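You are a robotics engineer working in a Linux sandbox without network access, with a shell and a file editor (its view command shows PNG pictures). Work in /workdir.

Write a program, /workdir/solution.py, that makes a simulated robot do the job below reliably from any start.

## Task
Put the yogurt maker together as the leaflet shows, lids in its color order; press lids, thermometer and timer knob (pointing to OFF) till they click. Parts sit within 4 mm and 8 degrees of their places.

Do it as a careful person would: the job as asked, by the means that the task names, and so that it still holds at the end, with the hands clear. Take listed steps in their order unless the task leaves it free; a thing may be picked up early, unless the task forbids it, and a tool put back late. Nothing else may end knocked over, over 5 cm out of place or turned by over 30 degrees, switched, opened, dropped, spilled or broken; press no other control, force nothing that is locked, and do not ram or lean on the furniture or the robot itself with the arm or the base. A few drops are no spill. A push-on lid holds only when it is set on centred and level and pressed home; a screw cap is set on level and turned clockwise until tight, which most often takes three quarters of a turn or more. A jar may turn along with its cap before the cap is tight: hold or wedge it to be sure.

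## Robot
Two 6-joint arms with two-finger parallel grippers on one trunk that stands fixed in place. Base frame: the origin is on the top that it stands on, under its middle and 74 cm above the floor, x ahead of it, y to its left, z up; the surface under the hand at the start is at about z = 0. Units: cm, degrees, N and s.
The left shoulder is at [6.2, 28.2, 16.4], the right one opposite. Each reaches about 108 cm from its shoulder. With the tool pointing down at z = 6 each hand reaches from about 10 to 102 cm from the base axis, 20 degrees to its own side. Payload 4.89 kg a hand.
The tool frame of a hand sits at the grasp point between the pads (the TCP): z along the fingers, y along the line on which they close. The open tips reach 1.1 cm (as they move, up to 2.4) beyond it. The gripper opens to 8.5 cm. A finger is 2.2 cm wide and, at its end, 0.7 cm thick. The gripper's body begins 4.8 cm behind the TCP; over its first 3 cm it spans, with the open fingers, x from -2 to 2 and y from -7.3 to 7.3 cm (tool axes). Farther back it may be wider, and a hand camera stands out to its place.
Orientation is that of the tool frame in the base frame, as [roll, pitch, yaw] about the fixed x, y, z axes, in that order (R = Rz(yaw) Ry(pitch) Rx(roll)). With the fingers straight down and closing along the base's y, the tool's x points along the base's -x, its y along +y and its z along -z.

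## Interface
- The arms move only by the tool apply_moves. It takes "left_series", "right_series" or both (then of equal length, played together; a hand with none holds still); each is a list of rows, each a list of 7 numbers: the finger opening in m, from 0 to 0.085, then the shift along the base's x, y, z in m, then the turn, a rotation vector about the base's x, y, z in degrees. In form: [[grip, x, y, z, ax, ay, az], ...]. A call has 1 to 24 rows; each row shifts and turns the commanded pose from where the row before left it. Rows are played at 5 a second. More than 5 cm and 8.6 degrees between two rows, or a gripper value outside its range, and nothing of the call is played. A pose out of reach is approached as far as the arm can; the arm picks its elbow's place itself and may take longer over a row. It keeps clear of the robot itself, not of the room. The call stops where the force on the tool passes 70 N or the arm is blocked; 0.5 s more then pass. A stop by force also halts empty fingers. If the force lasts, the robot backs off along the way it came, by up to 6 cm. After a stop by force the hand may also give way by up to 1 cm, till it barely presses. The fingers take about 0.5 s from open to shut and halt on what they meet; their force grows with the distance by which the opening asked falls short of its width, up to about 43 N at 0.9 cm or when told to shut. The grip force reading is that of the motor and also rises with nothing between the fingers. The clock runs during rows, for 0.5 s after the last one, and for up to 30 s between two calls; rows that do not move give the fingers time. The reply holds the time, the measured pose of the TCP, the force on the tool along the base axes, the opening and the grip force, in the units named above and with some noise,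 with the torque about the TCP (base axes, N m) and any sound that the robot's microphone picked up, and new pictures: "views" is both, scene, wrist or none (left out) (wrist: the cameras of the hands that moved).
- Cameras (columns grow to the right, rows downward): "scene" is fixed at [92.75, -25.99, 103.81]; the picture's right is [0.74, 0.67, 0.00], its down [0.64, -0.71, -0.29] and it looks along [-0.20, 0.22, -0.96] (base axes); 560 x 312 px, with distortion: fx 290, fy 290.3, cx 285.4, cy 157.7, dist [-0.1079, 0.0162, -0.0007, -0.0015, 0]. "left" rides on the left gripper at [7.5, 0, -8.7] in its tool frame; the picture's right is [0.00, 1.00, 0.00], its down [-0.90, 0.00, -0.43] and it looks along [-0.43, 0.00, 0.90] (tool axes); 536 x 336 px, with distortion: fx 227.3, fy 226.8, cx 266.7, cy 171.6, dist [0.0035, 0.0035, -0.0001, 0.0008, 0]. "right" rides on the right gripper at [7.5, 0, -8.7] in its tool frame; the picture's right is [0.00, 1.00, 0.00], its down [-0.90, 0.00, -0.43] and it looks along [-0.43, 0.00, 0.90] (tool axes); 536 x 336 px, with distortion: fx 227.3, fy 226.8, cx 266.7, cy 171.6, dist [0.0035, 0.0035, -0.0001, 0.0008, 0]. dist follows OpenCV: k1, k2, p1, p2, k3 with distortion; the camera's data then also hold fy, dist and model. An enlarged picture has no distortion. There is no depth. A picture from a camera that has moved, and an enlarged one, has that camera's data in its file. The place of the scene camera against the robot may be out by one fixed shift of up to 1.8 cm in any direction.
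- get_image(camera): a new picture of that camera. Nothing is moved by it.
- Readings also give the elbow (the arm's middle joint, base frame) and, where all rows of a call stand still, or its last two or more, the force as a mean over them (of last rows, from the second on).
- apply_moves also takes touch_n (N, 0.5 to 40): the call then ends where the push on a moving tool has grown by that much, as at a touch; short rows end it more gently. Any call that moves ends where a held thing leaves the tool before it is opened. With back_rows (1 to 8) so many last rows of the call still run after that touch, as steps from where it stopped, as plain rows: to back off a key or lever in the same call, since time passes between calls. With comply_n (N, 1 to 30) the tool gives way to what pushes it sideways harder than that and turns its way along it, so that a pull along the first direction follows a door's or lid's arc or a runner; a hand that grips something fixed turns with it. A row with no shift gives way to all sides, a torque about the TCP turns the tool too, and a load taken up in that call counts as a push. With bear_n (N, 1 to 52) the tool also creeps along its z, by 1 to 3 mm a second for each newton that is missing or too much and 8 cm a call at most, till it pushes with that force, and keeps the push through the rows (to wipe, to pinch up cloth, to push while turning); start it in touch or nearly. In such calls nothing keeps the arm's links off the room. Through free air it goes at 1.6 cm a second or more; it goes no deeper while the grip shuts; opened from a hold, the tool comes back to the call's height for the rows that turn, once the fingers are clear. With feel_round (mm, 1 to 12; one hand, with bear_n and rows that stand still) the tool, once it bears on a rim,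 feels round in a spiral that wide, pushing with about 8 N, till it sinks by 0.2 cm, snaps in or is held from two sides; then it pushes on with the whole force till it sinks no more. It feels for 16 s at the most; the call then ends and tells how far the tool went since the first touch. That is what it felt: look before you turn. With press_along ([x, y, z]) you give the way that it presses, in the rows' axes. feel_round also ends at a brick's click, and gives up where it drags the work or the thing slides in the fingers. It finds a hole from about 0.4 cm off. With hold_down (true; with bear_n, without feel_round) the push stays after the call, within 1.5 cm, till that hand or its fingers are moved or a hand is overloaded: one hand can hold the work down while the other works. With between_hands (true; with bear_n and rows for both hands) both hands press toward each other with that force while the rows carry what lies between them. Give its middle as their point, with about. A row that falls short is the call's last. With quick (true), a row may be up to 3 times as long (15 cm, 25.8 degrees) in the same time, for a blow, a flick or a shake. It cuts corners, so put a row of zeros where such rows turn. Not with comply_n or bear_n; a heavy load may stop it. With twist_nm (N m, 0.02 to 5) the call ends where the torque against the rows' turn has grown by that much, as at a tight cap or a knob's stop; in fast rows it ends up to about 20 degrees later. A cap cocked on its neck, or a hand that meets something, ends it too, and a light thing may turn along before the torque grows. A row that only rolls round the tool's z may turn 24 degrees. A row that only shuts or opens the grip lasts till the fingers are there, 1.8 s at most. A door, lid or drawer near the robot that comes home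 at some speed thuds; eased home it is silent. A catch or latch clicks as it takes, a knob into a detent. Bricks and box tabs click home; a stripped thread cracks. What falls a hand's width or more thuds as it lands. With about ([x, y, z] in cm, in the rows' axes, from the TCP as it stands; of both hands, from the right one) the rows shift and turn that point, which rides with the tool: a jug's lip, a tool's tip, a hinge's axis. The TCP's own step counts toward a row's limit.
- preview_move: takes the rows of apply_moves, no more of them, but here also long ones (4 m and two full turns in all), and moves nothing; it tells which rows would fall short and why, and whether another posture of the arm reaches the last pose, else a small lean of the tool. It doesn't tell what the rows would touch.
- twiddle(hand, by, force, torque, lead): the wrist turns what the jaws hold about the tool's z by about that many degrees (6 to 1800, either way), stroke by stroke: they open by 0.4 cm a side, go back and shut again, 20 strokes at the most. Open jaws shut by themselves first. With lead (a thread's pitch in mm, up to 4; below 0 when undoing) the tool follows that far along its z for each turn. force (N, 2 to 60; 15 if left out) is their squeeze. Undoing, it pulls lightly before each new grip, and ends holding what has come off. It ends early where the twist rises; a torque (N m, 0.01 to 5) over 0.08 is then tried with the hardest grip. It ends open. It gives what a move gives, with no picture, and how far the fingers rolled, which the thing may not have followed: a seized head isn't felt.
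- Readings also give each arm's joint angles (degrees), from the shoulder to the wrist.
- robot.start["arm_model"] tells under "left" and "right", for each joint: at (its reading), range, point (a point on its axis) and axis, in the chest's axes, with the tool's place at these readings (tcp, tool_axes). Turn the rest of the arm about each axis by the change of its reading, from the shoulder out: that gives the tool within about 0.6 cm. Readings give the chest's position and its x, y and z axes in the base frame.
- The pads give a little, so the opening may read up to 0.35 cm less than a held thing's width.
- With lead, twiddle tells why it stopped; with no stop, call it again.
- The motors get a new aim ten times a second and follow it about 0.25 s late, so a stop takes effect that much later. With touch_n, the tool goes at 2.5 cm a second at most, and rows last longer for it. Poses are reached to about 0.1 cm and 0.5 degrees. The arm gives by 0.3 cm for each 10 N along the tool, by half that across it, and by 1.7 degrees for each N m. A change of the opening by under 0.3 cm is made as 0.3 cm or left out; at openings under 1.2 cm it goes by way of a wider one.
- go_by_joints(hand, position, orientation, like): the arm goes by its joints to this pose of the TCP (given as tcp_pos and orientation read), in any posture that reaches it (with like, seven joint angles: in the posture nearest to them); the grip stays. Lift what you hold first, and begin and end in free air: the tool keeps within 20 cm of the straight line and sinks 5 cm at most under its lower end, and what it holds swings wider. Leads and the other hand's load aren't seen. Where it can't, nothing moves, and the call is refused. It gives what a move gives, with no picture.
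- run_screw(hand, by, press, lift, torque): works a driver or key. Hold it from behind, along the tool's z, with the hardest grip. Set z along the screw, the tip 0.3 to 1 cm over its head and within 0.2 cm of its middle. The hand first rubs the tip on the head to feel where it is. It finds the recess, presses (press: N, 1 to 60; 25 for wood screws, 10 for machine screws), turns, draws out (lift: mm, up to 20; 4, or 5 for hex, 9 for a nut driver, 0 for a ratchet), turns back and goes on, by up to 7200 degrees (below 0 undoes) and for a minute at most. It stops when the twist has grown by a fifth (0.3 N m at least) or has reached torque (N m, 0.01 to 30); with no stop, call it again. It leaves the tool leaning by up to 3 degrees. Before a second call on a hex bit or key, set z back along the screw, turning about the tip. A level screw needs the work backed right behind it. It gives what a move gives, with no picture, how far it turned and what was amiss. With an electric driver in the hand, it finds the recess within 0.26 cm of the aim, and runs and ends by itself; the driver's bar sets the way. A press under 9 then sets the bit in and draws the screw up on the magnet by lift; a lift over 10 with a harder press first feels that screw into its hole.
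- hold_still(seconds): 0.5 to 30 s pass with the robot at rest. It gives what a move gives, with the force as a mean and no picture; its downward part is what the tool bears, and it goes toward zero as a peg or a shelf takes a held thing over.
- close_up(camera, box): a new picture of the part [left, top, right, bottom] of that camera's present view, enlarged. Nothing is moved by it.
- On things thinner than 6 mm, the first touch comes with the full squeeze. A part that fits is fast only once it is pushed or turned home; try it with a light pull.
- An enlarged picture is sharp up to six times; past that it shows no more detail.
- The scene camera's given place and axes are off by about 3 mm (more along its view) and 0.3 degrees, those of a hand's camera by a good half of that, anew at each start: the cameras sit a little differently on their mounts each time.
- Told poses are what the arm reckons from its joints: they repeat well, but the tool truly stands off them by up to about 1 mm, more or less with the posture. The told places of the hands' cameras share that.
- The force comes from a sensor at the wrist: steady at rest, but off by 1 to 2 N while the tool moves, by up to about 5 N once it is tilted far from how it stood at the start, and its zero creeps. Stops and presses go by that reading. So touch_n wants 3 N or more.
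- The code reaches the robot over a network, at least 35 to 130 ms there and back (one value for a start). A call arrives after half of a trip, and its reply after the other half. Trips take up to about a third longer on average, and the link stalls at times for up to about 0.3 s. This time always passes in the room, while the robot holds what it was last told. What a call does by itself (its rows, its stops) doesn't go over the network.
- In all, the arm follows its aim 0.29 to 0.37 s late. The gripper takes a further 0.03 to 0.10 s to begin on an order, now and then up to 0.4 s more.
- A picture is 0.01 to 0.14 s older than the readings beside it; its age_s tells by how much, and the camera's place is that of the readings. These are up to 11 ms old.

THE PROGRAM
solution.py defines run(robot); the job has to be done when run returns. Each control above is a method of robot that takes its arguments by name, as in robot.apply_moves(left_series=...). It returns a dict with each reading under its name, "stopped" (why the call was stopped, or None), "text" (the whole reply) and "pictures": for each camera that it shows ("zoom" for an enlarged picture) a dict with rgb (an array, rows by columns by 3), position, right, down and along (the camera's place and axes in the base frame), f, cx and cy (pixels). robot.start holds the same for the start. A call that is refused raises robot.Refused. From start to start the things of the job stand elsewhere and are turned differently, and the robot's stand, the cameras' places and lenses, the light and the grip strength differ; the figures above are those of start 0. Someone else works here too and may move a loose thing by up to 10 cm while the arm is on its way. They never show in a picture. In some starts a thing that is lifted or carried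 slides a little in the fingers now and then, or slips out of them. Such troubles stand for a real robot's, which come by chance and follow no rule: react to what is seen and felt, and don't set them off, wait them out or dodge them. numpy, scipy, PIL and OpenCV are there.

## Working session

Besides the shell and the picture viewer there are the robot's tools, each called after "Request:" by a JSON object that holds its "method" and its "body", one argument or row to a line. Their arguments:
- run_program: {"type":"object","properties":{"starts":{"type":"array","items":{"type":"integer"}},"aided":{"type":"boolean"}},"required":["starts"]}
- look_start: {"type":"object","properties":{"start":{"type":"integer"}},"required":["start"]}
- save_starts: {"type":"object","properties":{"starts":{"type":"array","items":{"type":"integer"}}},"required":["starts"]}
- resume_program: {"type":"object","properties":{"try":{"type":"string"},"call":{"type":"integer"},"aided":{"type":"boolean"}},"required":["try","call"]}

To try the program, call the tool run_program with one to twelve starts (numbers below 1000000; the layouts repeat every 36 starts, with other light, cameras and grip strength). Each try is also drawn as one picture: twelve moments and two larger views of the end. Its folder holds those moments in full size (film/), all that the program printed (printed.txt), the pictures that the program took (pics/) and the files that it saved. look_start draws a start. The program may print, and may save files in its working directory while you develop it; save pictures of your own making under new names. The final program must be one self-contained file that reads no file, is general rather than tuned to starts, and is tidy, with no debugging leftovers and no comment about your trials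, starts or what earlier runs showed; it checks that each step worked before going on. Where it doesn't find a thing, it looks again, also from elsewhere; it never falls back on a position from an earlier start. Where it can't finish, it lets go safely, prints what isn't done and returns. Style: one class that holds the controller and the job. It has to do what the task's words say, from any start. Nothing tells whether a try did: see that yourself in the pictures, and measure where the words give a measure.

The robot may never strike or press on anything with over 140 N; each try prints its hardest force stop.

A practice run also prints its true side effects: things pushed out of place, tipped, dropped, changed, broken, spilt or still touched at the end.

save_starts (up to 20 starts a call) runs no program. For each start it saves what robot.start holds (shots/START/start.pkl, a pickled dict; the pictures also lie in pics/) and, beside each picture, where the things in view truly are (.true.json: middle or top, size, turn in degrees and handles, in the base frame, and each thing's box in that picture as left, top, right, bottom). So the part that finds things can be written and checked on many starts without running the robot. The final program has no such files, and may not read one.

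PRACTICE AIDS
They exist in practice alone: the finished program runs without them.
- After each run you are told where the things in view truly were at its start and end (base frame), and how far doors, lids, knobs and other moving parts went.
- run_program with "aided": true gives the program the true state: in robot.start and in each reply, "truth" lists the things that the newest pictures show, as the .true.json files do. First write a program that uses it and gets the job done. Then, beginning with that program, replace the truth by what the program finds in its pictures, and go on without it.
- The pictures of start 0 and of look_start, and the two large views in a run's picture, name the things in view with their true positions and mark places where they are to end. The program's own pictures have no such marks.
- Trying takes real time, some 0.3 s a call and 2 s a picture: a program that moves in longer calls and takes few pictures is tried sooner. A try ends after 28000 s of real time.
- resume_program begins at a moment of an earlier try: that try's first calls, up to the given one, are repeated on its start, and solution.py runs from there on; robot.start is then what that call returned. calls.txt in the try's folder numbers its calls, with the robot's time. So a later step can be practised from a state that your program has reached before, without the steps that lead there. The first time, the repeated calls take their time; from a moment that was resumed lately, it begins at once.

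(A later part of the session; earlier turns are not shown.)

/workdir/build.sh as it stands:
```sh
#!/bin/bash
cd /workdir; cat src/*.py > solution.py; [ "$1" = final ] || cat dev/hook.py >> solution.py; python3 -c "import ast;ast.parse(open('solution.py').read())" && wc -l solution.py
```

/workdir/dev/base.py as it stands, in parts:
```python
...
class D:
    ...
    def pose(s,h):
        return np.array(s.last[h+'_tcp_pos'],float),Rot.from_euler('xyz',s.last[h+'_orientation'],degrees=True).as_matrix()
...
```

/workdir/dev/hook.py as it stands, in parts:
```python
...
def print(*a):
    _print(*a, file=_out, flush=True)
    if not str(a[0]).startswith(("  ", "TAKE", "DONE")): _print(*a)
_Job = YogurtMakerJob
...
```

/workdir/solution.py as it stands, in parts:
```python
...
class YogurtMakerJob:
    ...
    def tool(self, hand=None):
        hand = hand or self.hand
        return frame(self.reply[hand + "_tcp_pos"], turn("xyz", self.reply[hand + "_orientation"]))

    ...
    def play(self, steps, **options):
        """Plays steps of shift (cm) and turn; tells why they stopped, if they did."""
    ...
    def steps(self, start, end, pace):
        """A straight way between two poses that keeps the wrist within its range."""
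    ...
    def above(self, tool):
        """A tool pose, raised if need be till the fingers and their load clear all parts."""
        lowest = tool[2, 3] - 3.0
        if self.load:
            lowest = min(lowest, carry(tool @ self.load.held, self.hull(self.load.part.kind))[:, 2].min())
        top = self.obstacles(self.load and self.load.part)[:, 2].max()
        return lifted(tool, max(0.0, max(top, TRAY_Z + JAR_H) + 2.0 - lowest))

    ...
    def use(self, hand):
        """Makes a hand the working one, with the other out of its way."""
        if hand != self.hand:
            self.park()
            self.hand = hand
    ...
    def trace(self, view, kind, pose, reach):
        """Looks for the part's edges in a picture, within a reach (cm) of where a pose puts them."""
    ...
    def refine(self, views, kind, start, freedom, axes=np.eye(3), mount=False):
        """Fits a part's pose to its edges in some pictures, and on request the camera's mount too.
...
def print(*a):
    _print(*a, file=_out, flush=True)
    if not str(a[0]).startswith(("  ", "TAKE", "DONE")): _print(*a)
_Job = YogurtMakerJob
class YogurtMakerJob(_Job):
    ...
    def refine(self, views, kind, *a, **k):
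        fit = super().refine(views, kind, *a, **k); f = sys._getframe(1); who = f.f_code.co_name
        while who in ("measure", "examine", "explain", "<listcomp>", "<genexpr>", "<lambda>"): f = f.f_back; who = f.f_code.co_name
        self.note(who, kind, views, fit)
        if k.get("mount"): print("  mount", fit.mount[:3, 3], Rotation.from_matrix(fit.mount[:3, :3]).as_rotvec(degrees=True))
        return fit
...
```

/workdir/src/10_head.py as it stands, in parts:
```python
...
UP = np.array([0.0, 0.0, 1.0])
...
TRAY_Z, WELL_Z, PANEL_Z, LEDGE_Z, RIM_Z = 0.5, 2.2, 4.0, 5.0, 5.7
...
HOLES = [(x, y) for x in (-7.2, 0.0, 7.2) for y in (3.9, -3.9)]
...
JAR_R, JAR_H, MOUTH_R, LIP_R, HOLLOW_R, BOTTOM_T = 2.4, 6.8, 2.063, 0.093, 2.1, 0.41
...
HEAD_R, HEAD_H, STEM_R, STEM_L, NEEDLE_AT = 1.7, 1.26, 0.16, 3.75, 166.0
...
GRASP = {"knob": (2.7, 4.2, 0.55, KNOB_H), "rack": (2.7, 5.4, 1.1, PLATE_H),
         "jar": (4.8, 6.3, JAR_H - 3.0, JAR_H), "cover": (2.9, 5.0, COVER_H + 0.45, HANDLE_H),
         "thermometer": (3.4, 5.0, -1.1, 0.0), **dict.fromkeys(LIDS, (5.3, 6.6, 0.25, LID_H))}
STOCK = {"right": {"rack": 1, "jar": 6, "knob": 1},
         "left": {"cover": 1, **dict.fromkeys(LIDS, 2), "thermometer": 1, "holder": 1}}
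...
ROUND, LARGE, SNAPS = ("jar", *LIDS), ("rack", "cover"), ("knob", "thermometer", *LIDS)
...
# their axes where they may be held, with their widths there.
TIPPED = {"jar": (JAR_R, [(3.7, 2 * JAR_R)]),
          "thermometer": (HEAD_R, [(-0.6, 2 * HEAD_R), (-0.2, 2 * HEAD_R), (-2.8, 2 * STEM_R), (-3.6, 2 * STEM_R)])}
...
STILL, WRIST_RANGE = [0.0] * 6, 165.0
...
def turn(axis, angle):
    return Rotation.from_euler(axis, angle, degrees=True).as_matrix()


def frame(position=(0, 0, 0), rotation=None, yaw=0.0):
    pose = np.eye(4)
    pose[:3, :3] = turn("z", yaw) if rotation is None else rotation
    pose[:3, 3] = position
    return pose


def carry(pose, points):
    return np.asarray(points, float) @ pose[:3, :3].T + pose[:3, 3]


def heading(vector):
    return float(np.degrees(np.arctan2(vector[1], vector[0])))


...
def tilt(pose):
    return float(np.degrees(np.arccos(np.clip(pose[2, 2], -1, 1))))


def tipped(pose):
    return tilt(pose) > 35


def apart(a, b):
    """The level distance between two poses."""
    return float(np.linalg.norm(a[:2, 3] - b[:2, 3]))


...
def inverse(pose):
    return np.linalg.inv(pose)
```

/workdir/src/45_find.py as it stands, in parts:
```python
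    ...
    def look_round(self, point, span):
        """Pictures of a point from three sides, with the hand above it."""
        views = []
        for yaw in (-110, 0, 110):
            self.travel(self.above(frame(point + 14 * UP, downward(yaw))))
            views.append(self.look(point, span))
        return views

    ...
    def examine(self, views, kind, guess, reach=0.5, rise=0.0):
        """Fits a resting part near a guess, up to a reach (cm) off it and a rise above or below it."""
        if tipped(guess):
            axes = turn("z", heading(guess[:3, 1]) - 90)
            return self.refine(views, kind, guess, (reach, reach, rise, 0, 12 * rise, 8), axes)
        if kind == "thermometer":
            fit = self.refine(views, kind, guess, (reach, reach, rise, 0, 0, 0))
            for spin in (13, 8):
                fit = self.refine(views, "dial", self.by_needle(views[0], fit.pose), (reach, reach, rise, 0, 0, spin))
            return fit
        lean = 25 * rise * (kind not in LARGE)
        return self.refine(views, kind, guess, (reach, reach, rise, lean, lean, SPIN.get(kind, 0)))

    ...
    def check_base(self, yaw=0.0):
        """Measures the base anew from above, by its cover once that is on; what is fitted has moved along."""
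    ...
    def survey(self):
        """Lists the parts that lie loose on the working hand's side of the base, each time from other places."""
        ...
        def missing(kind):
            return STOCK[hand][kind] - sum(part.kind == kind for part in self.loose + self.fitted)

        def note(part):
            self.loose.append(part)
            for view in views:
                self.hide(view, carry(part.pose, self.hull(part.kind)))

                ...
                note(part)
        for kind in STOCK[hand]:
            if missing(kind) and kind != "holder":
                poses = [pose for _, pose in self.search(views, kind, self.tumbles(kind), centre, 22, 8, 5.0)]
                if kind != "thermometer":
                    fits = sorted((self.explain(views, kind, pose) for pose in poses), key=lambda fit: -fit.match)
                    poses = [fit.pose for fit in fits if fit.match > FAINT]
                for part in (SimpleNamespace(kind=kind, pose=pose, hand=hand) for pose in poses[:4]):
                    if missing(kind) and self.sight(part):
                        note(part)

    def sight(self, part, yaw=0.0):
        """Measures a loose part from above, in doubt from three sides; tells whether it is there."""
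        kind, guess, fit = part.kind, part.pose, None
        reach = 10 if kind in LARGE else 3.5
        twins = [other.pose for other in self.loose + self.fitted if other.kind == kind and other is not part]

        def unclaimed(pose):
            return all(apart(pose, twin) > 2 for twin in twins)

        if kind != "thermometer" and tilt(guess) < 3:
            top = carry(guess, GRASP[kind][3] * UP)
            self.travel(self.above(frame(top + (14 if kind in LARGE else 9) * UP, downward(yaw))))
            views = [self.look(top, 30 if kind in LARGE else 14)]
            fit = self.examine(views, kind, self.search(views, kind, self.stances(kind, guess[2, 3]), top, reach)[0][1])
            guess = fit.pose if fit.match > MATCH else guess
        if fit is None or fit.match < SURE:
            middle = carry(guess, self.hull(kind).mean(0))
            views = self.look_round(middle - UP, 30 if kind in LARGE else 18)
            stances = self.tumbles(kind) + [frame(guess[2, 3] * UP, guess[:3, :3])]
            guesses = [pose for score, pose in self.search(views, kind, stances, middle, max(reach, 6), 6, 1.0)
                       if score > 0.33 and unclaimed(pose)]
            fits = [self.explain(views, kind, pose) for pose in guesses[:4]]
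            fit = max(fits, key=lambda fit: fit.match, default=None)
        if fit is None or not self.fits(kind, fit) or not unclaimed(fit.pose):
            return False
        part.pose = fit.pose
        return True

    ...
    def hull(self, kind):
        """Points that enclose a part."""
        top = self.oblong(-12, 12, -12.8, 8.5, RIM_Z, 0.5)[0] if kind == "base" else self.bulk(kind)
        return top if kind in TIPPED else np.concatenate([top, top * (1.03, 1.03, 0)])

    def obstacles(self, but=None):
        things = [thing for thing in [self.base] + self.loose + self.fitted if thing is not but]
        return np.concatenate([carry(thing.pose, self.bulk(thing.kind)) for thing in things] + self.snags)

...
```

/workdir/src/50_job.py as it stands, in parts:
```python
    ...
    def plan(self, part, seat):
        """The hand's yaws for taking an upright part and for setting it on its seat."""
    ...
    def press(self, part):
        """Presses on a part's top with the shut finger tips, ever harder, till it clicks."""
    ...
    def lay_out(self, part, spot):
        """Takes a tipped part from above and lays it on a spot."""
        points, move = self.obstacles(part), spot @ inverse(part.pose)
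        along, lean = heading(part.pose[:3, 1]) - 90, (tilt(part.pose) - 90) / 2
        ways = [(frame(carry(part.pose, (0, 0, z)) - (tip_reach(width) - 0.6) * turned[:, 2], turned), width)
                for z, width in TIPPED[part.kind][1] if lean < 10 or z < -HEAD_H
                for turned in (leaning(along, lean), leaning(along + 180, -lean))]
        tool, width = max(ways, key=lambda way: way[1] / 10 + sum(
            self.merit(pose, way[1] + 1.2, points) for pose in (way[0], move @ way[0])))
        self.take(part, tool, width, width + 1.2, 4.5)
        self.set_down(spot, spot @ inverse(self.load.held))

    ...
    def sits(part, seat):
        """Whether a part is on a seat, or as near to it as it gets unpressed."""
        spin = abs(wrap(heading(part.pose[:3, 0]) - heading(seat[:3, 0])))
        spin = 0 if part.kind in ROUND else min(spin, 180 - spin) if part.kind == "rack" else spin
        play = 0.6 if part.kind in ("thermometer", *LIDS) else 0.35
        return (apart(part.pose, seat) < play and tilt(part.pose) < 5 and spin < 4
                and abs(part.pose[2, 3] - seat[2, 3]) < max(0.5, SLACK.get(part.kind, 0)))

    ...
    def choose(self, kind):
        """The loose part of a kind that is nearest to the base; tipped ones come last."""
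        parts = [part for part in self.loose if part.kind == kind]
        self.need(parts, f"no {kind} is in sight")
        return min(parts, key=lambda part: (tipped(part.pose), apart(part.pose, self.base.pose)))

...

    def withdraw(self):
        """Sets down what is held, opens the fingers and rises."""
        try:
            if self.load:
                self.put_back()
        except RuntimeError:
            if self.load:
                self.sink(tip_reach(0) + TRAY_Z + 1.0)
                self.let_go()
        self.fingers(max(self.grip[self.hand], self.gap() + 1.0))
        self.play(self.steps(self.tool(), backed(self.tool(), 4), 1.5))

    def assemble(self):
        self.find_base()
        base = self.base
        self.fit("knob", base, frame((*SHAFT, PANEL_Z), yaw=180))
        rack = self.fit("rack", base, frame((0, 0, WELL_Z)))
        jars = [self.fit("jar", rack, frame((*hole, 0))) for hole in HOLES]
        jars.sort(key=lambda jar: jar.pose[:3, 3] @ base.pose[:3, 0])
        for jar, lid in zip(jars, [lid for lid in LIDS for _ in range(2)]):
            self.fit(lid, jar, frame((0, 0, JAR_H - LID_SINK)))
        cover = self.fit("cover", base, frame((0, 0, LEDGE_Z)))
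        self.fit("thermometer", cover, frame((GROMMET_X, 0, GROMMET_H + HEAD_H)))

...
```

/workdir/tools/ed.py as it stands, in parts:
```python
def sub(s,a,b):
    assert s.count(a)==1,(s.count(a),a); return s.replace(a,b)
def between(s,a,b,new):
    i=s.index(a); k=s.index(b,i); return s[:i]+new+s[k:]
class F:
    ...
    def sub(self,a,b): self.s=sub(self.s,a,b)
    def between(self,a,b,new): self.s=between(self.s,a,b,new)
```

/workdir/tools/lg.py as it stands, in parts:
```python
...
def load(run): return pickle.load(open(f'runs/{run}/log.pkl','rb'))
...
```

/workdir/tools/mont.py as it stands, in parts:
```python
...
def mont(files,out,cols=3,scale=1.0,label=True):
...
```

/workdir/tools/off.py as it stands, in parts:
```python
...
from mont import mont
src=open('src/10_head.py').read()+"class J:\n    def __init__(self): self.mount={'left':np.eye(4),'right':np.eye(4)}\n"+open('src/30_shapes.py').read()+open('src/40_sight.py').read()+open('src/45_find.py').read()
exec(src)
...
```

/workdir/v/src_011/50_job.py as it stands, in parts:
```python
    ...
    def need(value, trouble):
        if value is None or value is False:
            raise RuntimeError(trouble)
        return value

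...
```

View /workdir/v/a.png

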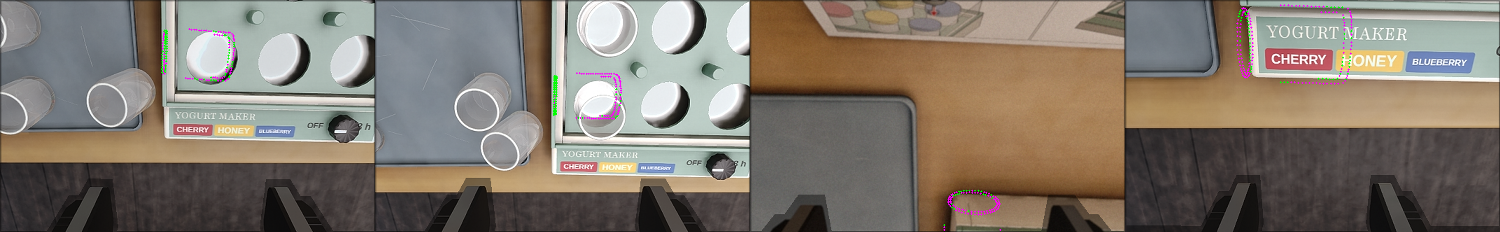

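```bash
cd /workdir && cat > /tmp/e4.py <<'E'
exec(open('tools/ed.py').read())
with F('src/45_find.py') as f:
    f.sub('''        def unclaimed(pose):
            return all(apart(pose, twin) > 2 for twin in twins)
''','''        def unclaimed(pose):
            x, y, _ = carry(inverse(self.base.pose) @ pose, self.hull(kind).mean(0))
            in_base = tipped(pose) and abs(x) < 13 and -13.5 < y < 9.5
            return not in_base and all(apart(pose, twin) > 2 for twin in twins)
''')
with F('dev/hook.py') as f:
    f.sub('if not str(a[0]).startswith(("  ", "TAKE", "DONE"))','if not str(a[0]).startswith(("  ", "TAKE", "DONE", "SLID", "SPIRAL")) and "it sank" not in str(a)')
E
python3 /tmp/e4.py; ./build.sh
```

```text
1306 solution.py
```

Request:
{"method": "run_program", "body": {
  "starts": [102,110,117,119,120,122]
}}

```text
start 102: the program ran to its end; ended at 879 s after 557 calls; force stops 0; side effects: none; picture: runs/036_start102/film.png
truly, at the start (base frame, cm): yogurt maker base middle [52.8, 5.0, 2.9], turned 89.0 degrees; jar rack middle [44.1, -22.6, 2.8], turned 89.0 degrees; yogurt jar middle [64.4, -30.6, 3.9], turned 89.0 degrees; yogurt jar middle [56.5, -30.5, 3.9], turned 89.0 degrees; yogurt jar middle [64.5, -22.7, 3.9], turned 89.0 degrees; yogurt jar middle [56.6, -22.6, 3.9], turned 89.0 degrees; yogurt jar middle [64.6, -14.8, 3.9], turned 89.0 degrees; yogurt jar middle [56.7, -14.7, 3.9], turned 89.0 degrees; clear cover middle [44.1, 33.4, 4.4], turned 93.0 degrees; red jar lid middle [57.0, 32.9, 1.1], turned 93.0 degrees; red jar lid middle [64.4, 41.3, 1.1], turned 93.0 degrees; yellow jar lid middle [65.1, 25.3, 1.1], turned 93.0 degrees; yellow jar lid middle [56.6, 40.9, 1.1], turned 93.0 degrees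; blue jar lid middle [64.8, 33.3, 1.1], turned 93.0 degrees; blue jar lid middle [57.3, 24.9, 1.1], turned 93.0 degrees; dial thermometer middle [58.1, 46.9, 2.2], turned -96.0 degrees
truly, at the end (base frame, cm): yogurt maker base middle [52.8, 5.0, 2.9], turned 89.0 degrees; jar rack middle [50.7, 5.0, 4.5], turned 89.0 degrees; yogurt jar middle [54.8, 12.1, 5.6], turned 130.0 degrees; yogurt jar middle [47.0, 12.2, 5.6], turned 44.0 degrees; yogurt jar middle [54.6, 4.9, 5.6], turned 129.0 degrees; yogurt jar middle [46.8, 5.0, 5.6], turned 46.0 degrees; yogurt jar middle [54.5, -2.4, 5.6], turned 89.0 degrees; yogurt jar middle [46.7, -2.2, 5.6], turned 169.0 degrees; clear cover middle [50.7, 5.0, 8.9], turned 88.0 degrees; red jar lid middle [54.5, -2.4, 8.7], turned 93.0 degrees; red jar lid middle [46.7, -2.2, 8.7], turned 123.0 degrees; yellow jar lid middle [46.8, 5.0, 8.7], turned 123.0 degrees; yellow jar lid middle [54.6, 4.9, 8.7], turned 68.0 degrees; blue jar lid middle [47.0, 12.2, 8.7], turned 93.0 degrees; blue jar lid middle [54.8, 12.1, 8.7], turned 93.0 degrees; dial thermometer middle [51.0, 12.2, 9.7], turned 89.0 degrees

start 110: the program ran to its end; ended at 810 s after 416 calls; force stops 0; side effects: none; picture: runs/036_start110/film.png
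truly, at the start (base frame, cm): yogurt maker base middle [57.5, -5.7, 2.9], turned 86.0 degrees; jar rack middle [49.5, -33.6, 2.8], turned 85.0 degrees; yogurt jar middle [69.2, -43.0, 3.9], turned 85.0 degrees; yogurt jar middle [61.3, -42.4, 3.9], turned 85.0 degrees; yogurt jar middle [69.9, -35.1, 3.9], turned 85.0 degrees; yogurt jar middle [62.0, -34.5, 3.9], turned 85.0 degrees; yogurt jar middle [70.5, -27.3, 3.9], turned 85.0 degrees; yogurt jar middle [61.7, -27.5, 3.9], turned 23.0 degrees; clear cover middle [49.9, 22.7, 4.4], turned 91.0 degrees; red jar lid middle [62.8, 22.0, 1.1], turned 91.0 degrees; red jar lid middle [70.4, 30.2, 1.1], turned 91.0 degrees; yellow jar lid middle [70.8, 14.2, 1.1], turned 91.0 degrees; yellow jar lid middle [62.6, 30.0, 1.1], turned 91.0 degrees; blue jar lid middle [70.6, 22.2, 1.1], turned 91.0 degrees; blue jar lid middle [63.0, 14.0, 1.1], turned 91.0 degrees; dial thermometer middle [68.5, 36.4, 2.2], turned 107.0 degrees
truly, at the end (base frame, cm): yogurt maker base middle [57.5, -5.7, 2.9], turned 86.0 degrees; jar rack middle [55.5, -5.3, 4.5], turned 86.0 degrees; yogurt jar middle [52.2, 2.2, 5.6], turned 34.0 degrees; yogurt jar middle [55.3, -13.7, 7.7], turned 14.0 degrees; yogurt jar middle [59.3, -5.6, 5.6], turned 45.0 degrees; yogurt jar middle [51.6, -5.0, 5.6], turned 45.0 degrees; yogurt jar middle [59.6, -12.4, 6.1], turned -21.0 degrees; yogurt jar middle [50.8, -12.3, 5.7], turned 101.0 degrees; clear cover middle [49.9, 22.7, 4.4], turned 91.0 degrees; red jar lid middle [62.8, 22.0, 1.1], turned 91.0 degrees; red jar lid middle [70.4, 30.2, 1.1], turned 91.0 degrees; yellow jar lid middle [70.8, 14.2, 1.1], turned 91.0 degrees; yellow jar lid middle [62.6, 30.0, 1.1], turned 91.0 degrees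; blue jar lid middle [70.6, 22.2, 1.1], turned 91.0 degrees; blue jar lid middle [63.0, 14.0, 1.1], turned 91.0 degrees; dial thermometer middle [68.5, 36.4, 2.2], turned 107.0 degrees
STOP c206 305.1 stopped in row 14 (right hand): the held thing left the tool; the commanded pose is now the measured one
Trying again: the jar slipped out of the fingers
NOT SIGHTED jar c222
NOT SIGHTED jar c260
NOT SIGHTED jar c267
NOT SIGHTED jar c274
Trying again: no jar is in sight
NOT SIGHTED jar c291
NOT SIGHTED jar c298
Trying again: no jar is in sight
NOT SIGHTED jar c315
NOT SIGHTED jar c322
Trying again: no jar is in sight
NOT SIGHTED jar c339
NOT SIGHTED jar c346
Trying again: no jar is in sight
NOT SIGHTED jar c363
NOT SIGHTED jar c370
Trying again: no jar is in sight
NOT SIGHTED jar c387
Trying again: no jar is in sight
NOT SIGHTED jar c412
Trying again: the jar is not where it was
Not finished: gave up on the jar. Not fitted: jar, cover, red lid, red lid, yellow lid, yellow lid, blue lid, blue lid, thermometer.

start 117: the program ran to its end; ended at 917 s after 578 calls; force stops 0; side effects: none; picture: runs/036_start117/film.png
truly, at the start (base frame, cm): yogurt maker base middle [57.3, 3.6, 2.9], turned 84.0 degrees; jar rack middle [44.3, -23.5, 2.8], turned 90.0 degrees; yogurt jar middle [64.0, -30.5, 3.9], turned 142.0 degrees; yogurt jar middle [56.8, -31.3, 3.9], turned 90.0 degrees; yogurt jar middle [64.7, -23.4, 3.9], turned 90.0 degrees; yogurt jar middle [56.8, -23.4, 3.9], turned 90.0 degrees; yogurt jar middle [66.3, -14.5, 3.9], turned -134.0 degrees; yogurt jar middle [56.8, -15.5, 3.9], turned 90.0 degrees; clear cover middle [44.3, 32.0, 4.4], turned 90.0 degrees; red jar lid middle [57.2, 31.0, 1.1], turned 90.0 degrees; red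 jar lid middle [65.0, 39.0, 1.1], turned 90.0 degrees; yellow jar lid middle [65.0, 23.0, 1.1], turned 90.0 degrees; yellow jar lid middle [57.2, 39.0, 1.1], turned 90.0 degrees; blue jar lid middle [65.0, 31.0, 1.1], turned 90.0 degrees; blue jar lid middle [57.2, 23.0, 1.1], turned 90.0 degrees; dial thermometer middle [64.7, 46.2, 2.2], turned -157.0 degrees
truly, at the end (base frame, cm): yogurt maker base middle [57.3, 3.6, 2.9], turned 84.0 degrees; jar rack middle [55.3, 3.8, 4.5], turned 84.0 degrees; yogurt jar middle [60.0, 10.6, 5.6], turned 177.0 degrees; yogurt jar middle [52.4, 11.4, 5.6], turned 35.0 degrees; yogurt jar middle [59.2, 3.4, 5.6], turned 44.0 degrees; yogurt jar middle [51.5, 4.2, 5.6], turned 126.0 degrees; yogurt jar middle [58.5, -3.8, 5.6], turned 155.0 degrees; yogurt jar middle [50.6, -2.9, 5.6], turned 165.0 degrees; clear cover middle [55.2, 3.8, 8.9], turned 84.0 degrees; red jar lid middle [50.6, -2.9, 8.7], turned 90.0 degrees; red jar lid middle [58.5, -3.8, 8.7], turned 135.0 degrees; yellow jar lid middle [51.5, 4.2, 8.7], turned 129.0 degrees; yellow jar lid middle [59.2, 3.4, 8.7], turned 90.0 degrees; blue jar lid middle [52.4, 11.4, 8.7], turned 90.0 degrees; blue jar lid middle [60.0, 10.6, 8.7], turned 95.0 degrees; dial thermometer middle [56.0, 11.0, 9.8], turned 81.0 degrees

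start 119: the program ran to its end; ended at 900 s after 558 calls; force stops 0; side effects: none; picture: runs/036_start119/film.png
truly, at the start (base frame, cm): yogurt maker base middle [57.1, -6.6, 2.9], turned 88.0 degrees; jar rack middle [49.0, -33.4, 2.8], turned 90.0 degrees; yogurt jar middle [69.4, -41.2, 3.9], turned 90.0 degrees; yogurt jar middle [61.5, -41.2, 3.9], turned 90.0 degrees; yogurt jar middle [69.4, -33.3, 3.9], turned 90.0 degrees; yogurt jar middle [61.5, -33.3, 3.9], turned 90.0 degrees; yogurt jar middle [69.4, -25.4, 3.9], turned 90.0 degrees; yogurt jar middle [61.5, -25.4, 3.9], turned 90.0 degrees; clear cover middle [49.3, 22.0, 4.4], turned 90.0 degrees; red jar lid middle [62.2, 21.0, 1.1], turned 90.0 degrees; red jar lid middle [70.0, 29.0, 1.1], turned 90.0 degrees; yellow jar lid middle [70.0, 13.0, 1.1], turned 90.0 degrees; yellow jar lid middle [62.2, 29.0, 1.1], turned 90.0 degrees; blue jar lid middle [70.0, 21.0, 1.1], turned 90.0 degrees; blue jar lid middle [62.2, 13.0, 1.1], turned 90.0 degrees; dial thermometer middle [62.2, 34.5, 2.2], turned -87.0 degrees
truly, at the end (base frame, cm): yogurt maker base middle [57.1, -6.6, 2.9], turned 88.0 degrees; jar rack middle [54.9, -6.6, 4.5], turned 88.0 degrees; yogurt jar middle [59.1, 0.5, 5.6], turned 130.0 degrees; yogurt jar middle [51.3, 0.7, 5.6], turned 45.0 degrees; yogurt jar middle [58.9, -6.7, 5.6], turned 50.0 degrees; yogurt jar middle [51.0, -6.6, 5.6], turned 130.0 degrees; yogurt jar middle [58.6, -13.9, 5.6], turned 85.0 degrees; yogurt jar middle [50.9, -13.7, 5.6], turned 170.0 degrees; clear cover middle [54.9, -6.7, 8.9], turned 88.0 degrees; red jar lid middle [50.9, -13.7, 8.7], turned 90.0 degrees; red jar lid middle [58.6, -13.9,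 8.7], turned 125.0 degrees; yellow jar lid middle [51.0, -6.6, 8.7], turned 125.0 degrees; yellow jar lid middle [58.9, -6.7, 8.7], turned 105.0 degrees; blue jar lid middle [51.3, 0.7, 8.7], turned 89.0 degrees; blue jar lid middle [59.1, 0.5, 8.7], turned 90.0 degrees; dial thermometer middle [55.1, 0.5, 9.7], turned 88.0 degrees

start 120: the program ran to its end; ended at 994 s after 628 calls; force stops 0; side effects: none; picture: runs/036_start120/film.png
truly, at the start (base frame, cm): yogurt maker base middle [65.9, -11.9, 2.9], turned 93.0 degrees; jar rack middle [53.9, -40.7, 2.8], turned 92.0 degrees; yogurt jar middle [74.6, -47.6, 3.9], turned 92.0 degrees; yogurt jar middle [66.7, -48.0, 3.9], turned 92.0 degrees; yogurt jar middle [74.3, -39.7, 3.9], turned 92.0 degrees; yogurt jar middle [66.4, -40.1, 3.9], turned 92.0 degrees; yogurt jar middle [73.9, -31.8, 3.9], turned 92.0 degrees; yogurt jar middle [66.0, -32.2, 3.9], turned 92.0 degrees; clear cover middle [54.3, 17.8, 4.4], turned 88.0 degrees; red jar lid middle [67.1, 16.4, 1.1], turned 88.0 degrees; red jar lid middle [75.1, 24.2, 1.1], turned 88.0 degrees; yellow jar lid middle [74.7, 8.2, 1.1], turned 88.0 degrees; yellow jar lid middle [67.4, 24.4, 1.1], turned 88.0 degrees; blue jar lid middle [74.9, 16.2, 1.1], turned 88.0 degrees; blue jar lid middle [66.9, 8.4, 1.1], turned 88.0 degrees; dial thermometer middle [74.9, 30.8, 2.2], turned 154.0 degrees
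truly, at the end (base frame, cm): yogurt maker base middle [65.9, -11.9, 2.9], turned 93.0 degrees; jar rack middle [63.8, -12.0, 4.5], turned 93.0 degrees; yogurt jar middle [67.4, -4.6, 5.6], turned 137.0 degrees; yogurt jar middle [59.7, -5.1, 5.6], turned 53.0 degrees; yogurt jar middle [67.7, -11.8, 5.6], turned 133.0 degrees; yogurt jar middle [59.8, -12.2, 5.6], turned 133.0 degrees; yogurt jar middle [68.1, -19.0, 5.6], turned 98.0 degrees; yogurt jar middle [60.2, -19.3, 5.6], turned 178.0 degrees; clear cover middle [63.6, -11.9, 8.9], turned 93.0 degrees; red jar lid middle [68.1, -19.0, 8.7], turned -171.0 degrees; red jar lid middle [60.2, -19.3, 8.7], turned 133.0 degrees; yellow jar lid middle [59.8, -12.2, 8.7], turned 124.0 degrees; yellow jar lid middle [67.7, -11.8, 8.7], turned 99.0 degrees; blue jar lid middle [67.4, -4.6, 8.7], turned 88.0 degrees; blue jar lid middle [59.7, -5.1, 8.7], turned 88.0 degrees; dial thermometer middle [63.3, -4.7, 9.7], turned 93.0 degrees
Trying again: the jar is not where it was
STOP c272 440.4 stopped in row 2 (left hand): the arm was blocked (upper arm on something outside); the commanded pose is now the measured one
Trying again: the arm was stopped: stopped in row 2 (left hand): the arm was blocked (upper arm on something outside); the commanded pose is now the measured one

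start 122: the program ran to its end; ended at 731 s after 372 calls; force stops 0; side effects: none; picture: runs/036_start122/film.png
truly, at the start (base frame, cm): yogurt maker base middle [60.5, 4.4, 2.9], turned 87.0 degrees; jar rack middle [48.6, -23.2, 2.8], turned 90.0 degrees; yogurt jar middle [69.1, -30.9, 3.9], turned 90.0 degrees; yogurt jar middle [61.2, -31.0, 3.9], turned 90.0 degrees; yogurt jar middle [69.0, -23.0, 3.9], turned 90.0 degrees; yogurt jar middle [61.1, -23.1, 3.9], turned 90.0 degrees; yogurt jar middle [69.0, -15.1, 3.9], turned 90.0 degrees; yogurt jar middle [60.4, -16.6, 3.9], turned -2.0 degrees; clear cover middle [49.2, 32.9, 4.4], turned 93.0 degrees; red jar lid middle [62.1, 32.6, 1.1], turned 93.0 degrees; red jar lid middle [69.4, 41.0, 1.1], turned 93.0 degrees; yellow jar lid middle [70.3, 25.0, 1.1], turned 93.0 degrees; yellow jar lid middle [61.6, 40.6, 1.1], turned 93.0 degrees; blue jar lid middle [69.9, 33.0, 1.1], turned 93.0 degrees; blue jar lid middle [62.5, 24.6, 1.1], turned 93.0 degrees; dial thermometer middle [63.3, 47.3, 2.2], turned -143.0 degrees
truly, at the end (base frame, cm): yogurt maker base middle [60.5, 4.4, 2.9], turned 87.0 degrees; jar rack middle [58.2, 4.7, 4.5], turned -93.0 degrees; yogurt jar middle [54.6, 12.2, 5.6], turned 46.0 degrees; yogurt jar middle [57.5, -3.0, 7.8], turned 77.0 degrees; yogurt jar middle [62.2, 4.4, 5.6], turned 126.0 degrees; yogurt jar middle [54.4, 4.7, 5.6], turned 131.0 degrees; yogurt jar middle [62.0, -2.5, 5.8], turned 86.0 degrees; yogurt jar middle [53.2, -1.8, 6.2], turned 96.0 degrees; clear cover middle [49.2, 32.9, 4.4], turned 93.0 degrees; red jar lid middle [62.1, 32.6, 1.1], turned 93.0 degrees; red jar lid middle [69.4, 41.0, 1.1],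 turned 93.0 degrees; yellow jar lid middle [70.3, 25.0, 1.1], turned 93.0 degrees; yellow jar lid middle [61.6, 40.6, 1.1], turned 93.0 degrees; blue jar lid middle [69.9, 33.0, 1.1], turned 93.0 degrees; blue jar lid middle [62.5, 24.6, 1.1], turned 93.0 degrees; dial thermometer middle [63.3, 47.3, 2.2], turned -143.0 degrees
STOP c209 339.2 stopped in row 15 (right hand): the held thing left the tool; the commanded pose is now the measured one
Trying again: the jar slipped out of the fingers
NOT SIGHTED jar c265
Trying again: the jar is not where it was
NOT SIGHTED jar c282
NOT SIGHTED jar c296
Trying again: the jar is not where it was
Trying again: no jar is in sight
NOT SIGHTED jar c323
Trying again: no jar is in sight
NOT SIGHTED jar c348
Trying again: the jar is not where it was
Trying again: no jar is in sight
Trying again: no jar is in sight
Not finished: gave up on the jar. Not fitted: jar, cover, red lid, red lid, yellow lid, yellow lid, blue lid, blue lid, thermometer.
```

```bash
cd /workdir && for r in 110 122; do sed -n '/^DONE jar/,$p' runs/036_start$r/log.txt | grep -n "DONE\|STOP\|TAKE\|Trying\|HEARD\|NOT" | cut -c1-110 | sed -n '8,16p'; grep -m3 "search-survey jar" <(sed -n '/slipped/,$p' runs/036_start$r/log.txt) | cut -c1-60; grep "check_base" <(sed -n '/slipped/,$p' runs/036_start$r/log.txt) | head -2| cut -c1-100; done; ls runs/036_start110/film runs/036_start122/film | tr '\n' ' '
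```

```text
46:TAKE jar c193 t=285.8 yaw 0 lean 0 room 3.61
50:STOP c206 305.1 stopped in row 14 (right hand): the held thing left the tool; the commanded pose is now the
51:Trying again: the jar slipped out of the fingers
92:NOT SIGHTED jar c222
95:TAKE jar c224 t=348.5 yaw 0 lean 0 room 9.00
106:DONE jar c246 t=378.9 in base [7.41 3.67 2.2 ]
142:NOT SIGHTED jar c260
157:NOT SIGHTED jar c267
172:NOT SIGHTED jar c274
  #58 c215 search-survey jar at [ 69.25 -43.02   0.5 ] yaw 0
  #58 c215 search-survey jar at [ 39.   -24.02   0.5 ] yaw 0
  #58 c215 search-survey jar at [ 75.87 -16.52   2.9 ] yaw -
  #122 c406 search-check_base base at [55.12 -5.52  0.  ] yaw 84.0 tilt 0.0 m0.48 s0.00 
  #122 c406 check_base base at [55.39 -5.51  0.  ] yaw 85.5 tilt 0.0 m0.81 s0.80 
52:TAKE jar c200 t=323.1 yaw 0 lean 0 room 3.70
56:STOP c209 339.2 stopped in row 15 (right hand): the held thing left the tool; the commanded pose is now the
57:Trying again: the jar slipped out of the fingers
86:TAKE jar c220 t=364.6 yaw 0 lean 0 room 9.00
99:DONE jar c244 t=399.0 in base [7.48 4.09 2.13]
153:NOT SIGHTED jar c265
154:Trying again: the jar is not where it was
192:NOT SIGHTED jar c282
221:NOT SIGHTED jar c296
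  #58 c218 search-survey jar at [ 66.37 -29.36   0.5 ] yaw 0
  #58 c218 search-survey jar at [66.87 -8.99  0.5 ] yaw 0.0 
  #58 c218 search-survey jar at [74.   -8.24  2.9 ] yaw -67.
  #97 c342 search-check_base base at [58.25  4.39 -0.  ] yaw 87.0 tilt 0.0 m0.54 s0.00 
  #97 c342 check_base base at [58.23  4.41  0.  ] yaw 86.9 tilt 0.0 m0.81 s0.81 
runs/036_start110/film: 00_0s.png 01_42s.png 02_68s.png 03_100s.png 04_142s.png 05_184s.png 06_260s.png 07_331s.png 08_462s.png 09_648s.png 10_723s.png 11_810s.png  runs/036_start122/film: 00_0s.png 01_30s.png 02_75s.png 03_98s.png 04_126s.png 05_162s.png 06_225s.png 07_279s.png 08_352s.png 09_442s.png 10_626s.png 11_731s.png 
```

```bash
cd /workdir && cat > /tmp/t3.py <<'E'
import sys,pickle,cv2,numpy as np
sys.path.insert(0,'tools'); from mont import mont
ims=[]
for run,what in (('110',122),('122',97)):
    L=pickle.load(open(f'runs/036_start{run}/log.pkl','rb'))
    e=next(e for e in L if e['index']==what); ims.append(np.asarray(e['views'][0]['picture']['rgb'])[...,::-1].copy())
    c=np.array((55.3,-13.7) if run=='110' else (57.5,-3.0))
    es=[e for e in L if e['what']=='search-sight' and len(e['views'])==3 and e['index']>58]
    e=min(es,key=lambda e:np.linalg.norm(e['views'][1]['tool'][:2,3]-c)); ims+=[np.asarray(v['picture']['rgb'])[...,::-1].copy() for v in e['views'][:2]]
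mont(ims,'v/a.png',3,0.95)
E
python3 /tmp/t3.py
```

```text
(no output)
```

View /workdir/v/a.png

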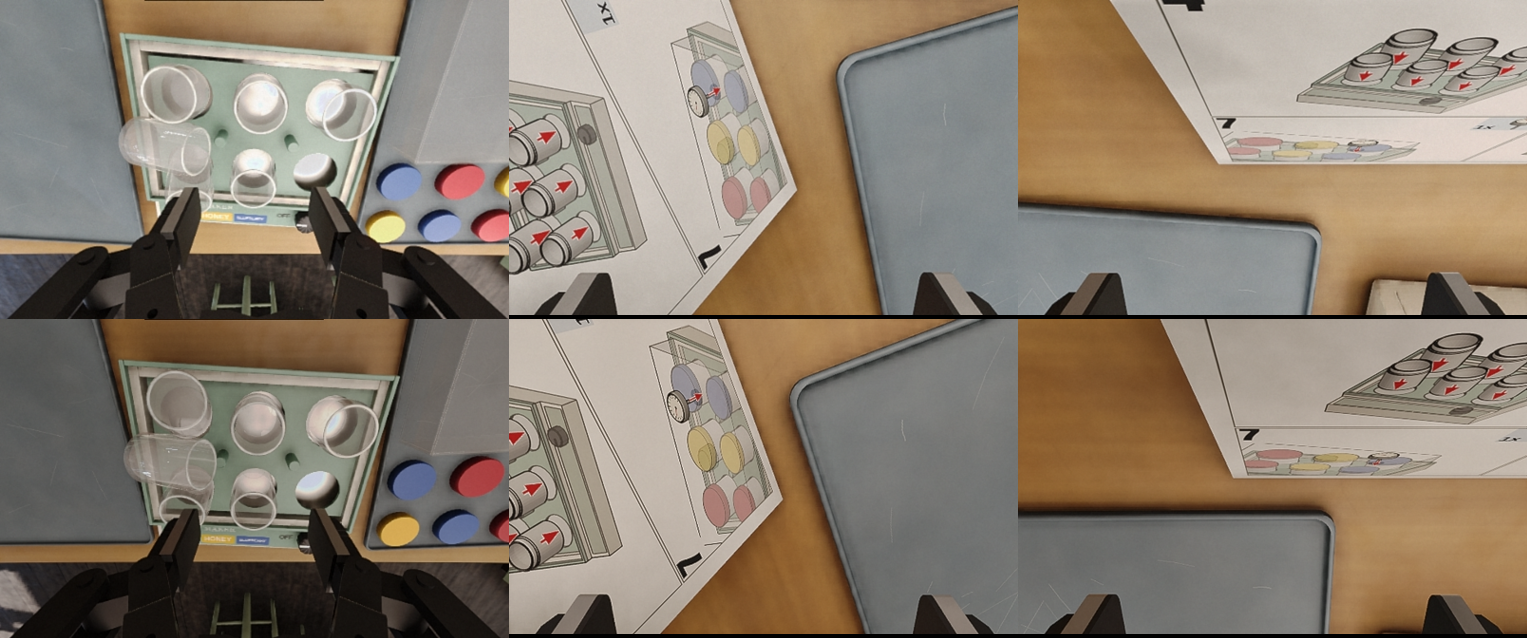

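```bash
cd /workdir && cp -r src v/src_036 && cat > /tmp/e5.py <<'E'
exec(open('tools/ed.py').read())
with F('src/10_head.py') as f:
    f.sub('TIPPED = {"jar": (JAR_R, [(3.7, 2 * JAR_R)]),','TIPPED = {"jar": (JAR_R, [(3.7, 2 * JAR_R), (1.3, 2 * JAR_R), (5.6, 2 * JAR_R - 0.15)]),')
    f.sub('''def apart(a, b):''','''def unrolled(pose):
    """A pose, turned about its own z till its y is level."""
    return frame(pose[:3, 3], turn("z", heading(pose[:3, 2])) @ turn("y", tilt(pose)))


def apart(a, b):''')
with F('src/45_find.py') as f:
    f.sub('axes = turn("z", heading(guess[:3, 1]) - 90)','axes = turn("z", heading(guess[:3, 2]))')
    f.sub('''        twins = [other.pose for other in self.loose + self.fitted if other.kind == kind and other is not part]

        def unclaimed(pose):
            x, y, _ = carry(inverse(self.base.pose) @ pose, self.hull(kind).mean(0))
            in_base = tipped(pose) and abs(x) < 13 and -13.5 < y < 9.5
            return not in_base and all(apart(pose, twin) > 2 for twin in twins)

''','')
    f.sub('if score > 0.33 and unclaimed(pose)]','if score > 0.33 and self.vacant(part, pose)]')
    f.sub('or not unclaimed(fit.pose):','or not self.vacant(part, fit.pose):')
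    f.sub('middle = carry(guess, self.hull(kind).mean(0))','middle = self.middle(kind, guess)')
    f.sub('''    def obstacles(self, but=None):''','''    def middle(self, kind, pose):
        return carry(pose, self.hull(kind).mean(0))

    def over_base(self, kind, pose):
        x, y, _ = self.middle(kind, inverse(self.base.pose) @ pose)
        return abs(x) < 13 and -13.5 < y < 9.5

    def vacant(self, part, pose):
        """Whether a part can have a pose: not where another of its kind is, nor lying within the base."""
        kind, middle = part.kind, self.middle(part.kind, pose)
        twins = (other.pose for other in self.loose + self.fitted if other.kind == kind and other is not part)
        return (all(np.linalg.norm(self.middle(kind, twin) - middle) > 3 for twin in twins)
                and not (tipped(pose) and self.over_base(kind, pose) and middle[2] < LEDGE_Z))

    def obstacles(self, but=None):''')
    f.sub('''                    if missing(kind) and self.sight(part):
                        note(part)
''','''                    if missing(kind) and self.sight(part):
                        note(part)
        if hand == "right" and missing("jar") and any(part.kind == "rack" for part in self.fitted):
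            self.search_base()

    def search_base(self):
        """Looks for a jar that has fallen on the base; those in the rack count as loose, as it may have hit them."""
        self.loose += [part for part in self.fitted if part.kind == "jar"]
        self.fitted = [part for part in self.fitted if part.kind != "jar"]
''')
with F('src/50_job.py') as f:
    f.sub('''        points, move = self.obstacles(part), spot @ inverse(part.pose)
        along, lean = heading(part.pose[:3, 1]) - 90, (tilt(part.pose) - 90) / 2
''','''        part.pose = unrolled(part.pose)
        points, move = self.obstacles(part), spot @ inverse(part.pose)
        along, lean = heading(part.pose[:3, 2]), (tilt(part.pose) - 90) / 2
''')
    f.sub('if lean < 10 or z < -HEAD_H','if lean < 10 or not -HEAD_H < z < 0')
    f.between('        """The loose part of a kind that is nearest','    def withdraw','''        """The next loose part of a kind: the topmost on the base, else the nearest upright one, else a tipped one."""
        parts = [part for part in self.loose if part.kind == kind]
        self.need(parts, f"no {kind} is in sight")
        return min(parts, key=lambda part: (-self.middle(kind, part.pose)[2] * self.over_base(kind, part.pose),
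                                            tipped(part.pose), apart(part.pose, self.base.pose)))

    def fit(self, kind, host, *places):
        """Fits a part to the first vacant one of some places on its host, and presses it home if it clicks."""
        self.use("right" if kind in STOCK["right"] else "left")
        self.snapped, self.snags = False, []
        for attempt in range(7):
            try:
                if attempt or not any(part.kind == kind for part in self.loose):
                    self.survey()
                part = self.choose(kind)
                place = max(places, key=lambda place: self.vacant(part, host.pose @ place))
                self.grip[self.hand] = GRASP[kind][1]
                yaws = (0, 0) if tipped(part.pose) else self.plan(part, host.pose @ place)
                if kind in LARGE or attempt > 1:
                    self.check_base(yaws[1])
                self.need(self.sight(part, yaws[0]), f"the {kind} is not where it was")
                if not any(self.sits(part, host.pose @ seat) for seat in places):
                    self.put(part, host, place)
                if kind in SNAPS and not self.snapped:
                    self.press(part)
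                self.loose = [other for other in self.loose if other is not part]
                self.fitted.append(part)
                return part
            except (RuntimeError, self.robot.Refused) as trouble:
                print("Trying again:", trouble)
                self.withdraw()
        raise RuntimeError("gave up on the " + kind)

    def fill(self, rack):
        """Fills the rack from its far side, so that no jar is carried over another; gives the jars."""
        holes = sorted((frame((*hole, 0)) for hole in HOLES), key=lambda hole: (rack.pose @ hole)[:2, 3] @ (0.15, -1))
        for _ in range(4 * len(holes)):
            self.fit("jar", rack, *holes)
            jars = [part for part in self.fitted if part.kind == "jar"]
            if len(jars) == len(holes):
                return jars
        raise RuntimeError("the jars do not stay in the rack")

''')
    f.sub('''        jars = [self.fit("jar", rack, frame((*hole, 0))) for hole in HOLES]
        jars.sort(key=lambda jar: jar.pose[:3, 3] @ base.pose[:3, 0])
''','''        jars = sorted(self.fill(rack), key=lambda jar: jar.pose[:3, 3] @ base.pose[:3, 0])
''')
E
python3 /tmp/e5.py && cat > dev/d5.py <<'E'

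# ---- staged drops over the base (practice only); with ORACLE the truth finds the fallen jar
ORACLE, DROP_LIMIT = True, 5
SETS = []
_Job2 = YogurtMakerJob
class YogurtMakerJob(_Job2):
    rng, count, just = None, 0, False
    def travel(self, goal):
        if self.rng is None: self.rng = np.random.default_rng(int(abs(self.tool()[0, 3] * 1000 + self.tool()[1, 3] * 100)))
        if self.load and self.load.part.kind == "jar" and sys._getframe(1).f_code.co_name == "enter" and not self.just and self.count < DROP_LIMIT and not self.over_base("jar", self.load.origin):
            self.just = True; self.count += 1
            a, b = self.above(self.tool()), self.above(goal)
            up, across = self.steps(self.tool(), a, 4.0) + [STILL] * 2, self.steps(a, b, 4.0)
            over = [i for i in range(len(across)) if self.over_base("jar", frame(a[:3, 3] + (b - a)[:3, 3] * (i + 0.7) / len(across)))] or [len(across) - 1]
            k = len(up) + int(self.rng.choice(over)) - 1; steps = (up + across + [STILL] * 2)[:k + 3]
            rows = [[(self.grip[self.hand] if i < k else self.load.width + 0.5) / 100, *(float(x) / 100 for x in s[:3]), *map(float, s[3:])] for i, s in enumerate(steps)]
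            self.reply = self.robot.apply_moves(**{self.hand + "_series": rows}); print(f"STAGED drop c{self.robot.calls} with {sum(p.kind == 'jar' for p in self.fitted)} fitted")
            self.play([STILL] * 3)
        super().travel(goal)
    def put(self, part, *a):
        super().put(part, *a); self.just = False
    def fit(self, *a):
        if a[0] == "red lid": raise RuntimeError("practice ends here")
        return super().fit(*a)
    def search_base(self):
        super().search_base()
        if not ORACLE: return
        pack = lambda views: [dict(hand=v.hand, picture=v.picture, tool=v.tool, gap=v.gap, free=np.packbits(v.free), pose=v.pose, truth=v.truth) for v in views]
        wide = self.look_round(self.base.pose[:3, 3] + 6 * UP, 30)
        T = {tuple(t["centre"]): t for v in wide for t in v.truth or [] if t["name"] == "yogurt jar"}
        known = [self.middle("jar", p.pose) for p in self.loose if p.kind == "jar"]
        odd = [t for t in T.values() if min([np.linalg.norm(k - t["centre"]) for k in known], default=9) > 3 and np.linalg.norm(t["centre"][:2] - self.base.pose[:2, 3]) < 20]
        entry = dict(base=self.base.pose, known=[p.pose for p in self.loose if p.kind == "jar"], rack=[p.pose for p in self.fitted if p.kind == "rack"][0], wide=pack(wide), truth=list(T.values()), odd=[])
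        for t in odd:
            c = np.array(t["centre"]); near = self.look_round(c - UP, 18)
            poses = [frame(c, turn("z", yaw) @ turn("y", t["tilt"])) @ frame(-3.4 * UP) for yaw in range(0, 360, 10)]
            poses.sort(key=lambda p: -sum((lambda r: (r.trust * (np.abs(r.offset) < 2)).sum())(self.trace(v, "jar", p, 0.12)) for v in near))
            fit = max((_Job.refine(self, near, "jar", p, (.15, .15, .15, 0, 2, 6), turn("z", heading(p[:3, 2]))) for p in poses[:3]), key=lambda f: f.match)
            print(f"ORACLE at {carry(inverse(self.base.pose), c)} tilt {t['tilt']} match {fit.match:.2f}")
            entry["odd"].append(dict(pose=fit.pose, near=pack(near), true=t)); self.loose.append(SimpleNamespace(kind="jar", pose=fit.pose, hand="right"))
        SETS.append(entry); pickle.dump(SETS, open("sets.pkl", "wb"))
E
./x.sh dev/d5.py; python3 -c "import ast;ast.parse(open('solution.py').read())"; cat dev/x0.py | head -20
```

```text
def bare(robot, hand, grip):
    j = YogurtMakerJob.__new__(YogurtMakerJob)
    j.robot, j.reply, j.hand = Spy(robot), robot.start, hand
    j.grip = {"left": 8.5, "right": 8.5}; j.grip[hand] = grip
    j.mount = {h: np.eye(4) for h in SIDE}; j.loose, j.fitted = [], []
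    j.lens = {hand: j.make_view(hand, robot.get_image(camera=hand)["pictures"][hand], j.tool(), 8.5)}
    return j
def brief(j, tag=""):
    r, h = j.reply, j.hand
    extra = [l for l in r["text"].split("\n") if not l.startswith(("left_", "right_", "chest", "time_s", "right joints", "left joints", "stops so far"))]
    print(tag, r["time_s"], r[h + "_tcp_pos"], r[h + "_orientation"], "F", r[h + "_wrist_force"], "T", r[h + "_ft_torque"], "gap", r[h + "_finger_gap"], extra)
def restored(robot, state):
    j = YogurtMakerJob.__new__(YogurtMakerJob)
    j.__dict__.update(pickle.loads(state)); j.robot, j.reply = Spy(robot), robot.start
    j.vantages = {hand: cycle(VANTAGES) for hand in SIDE}
    if not isinstance(j.emptied, dict): j.emptied = {"left": [], "right": []}
    return j
def keep(vs): return [dict(hand=v.hand, picture=v.picture, tool=v.tool, gap=v.gap, free=np.packbits(v.free), pose=v.pose, truth=v.truth) for v in vs]
```

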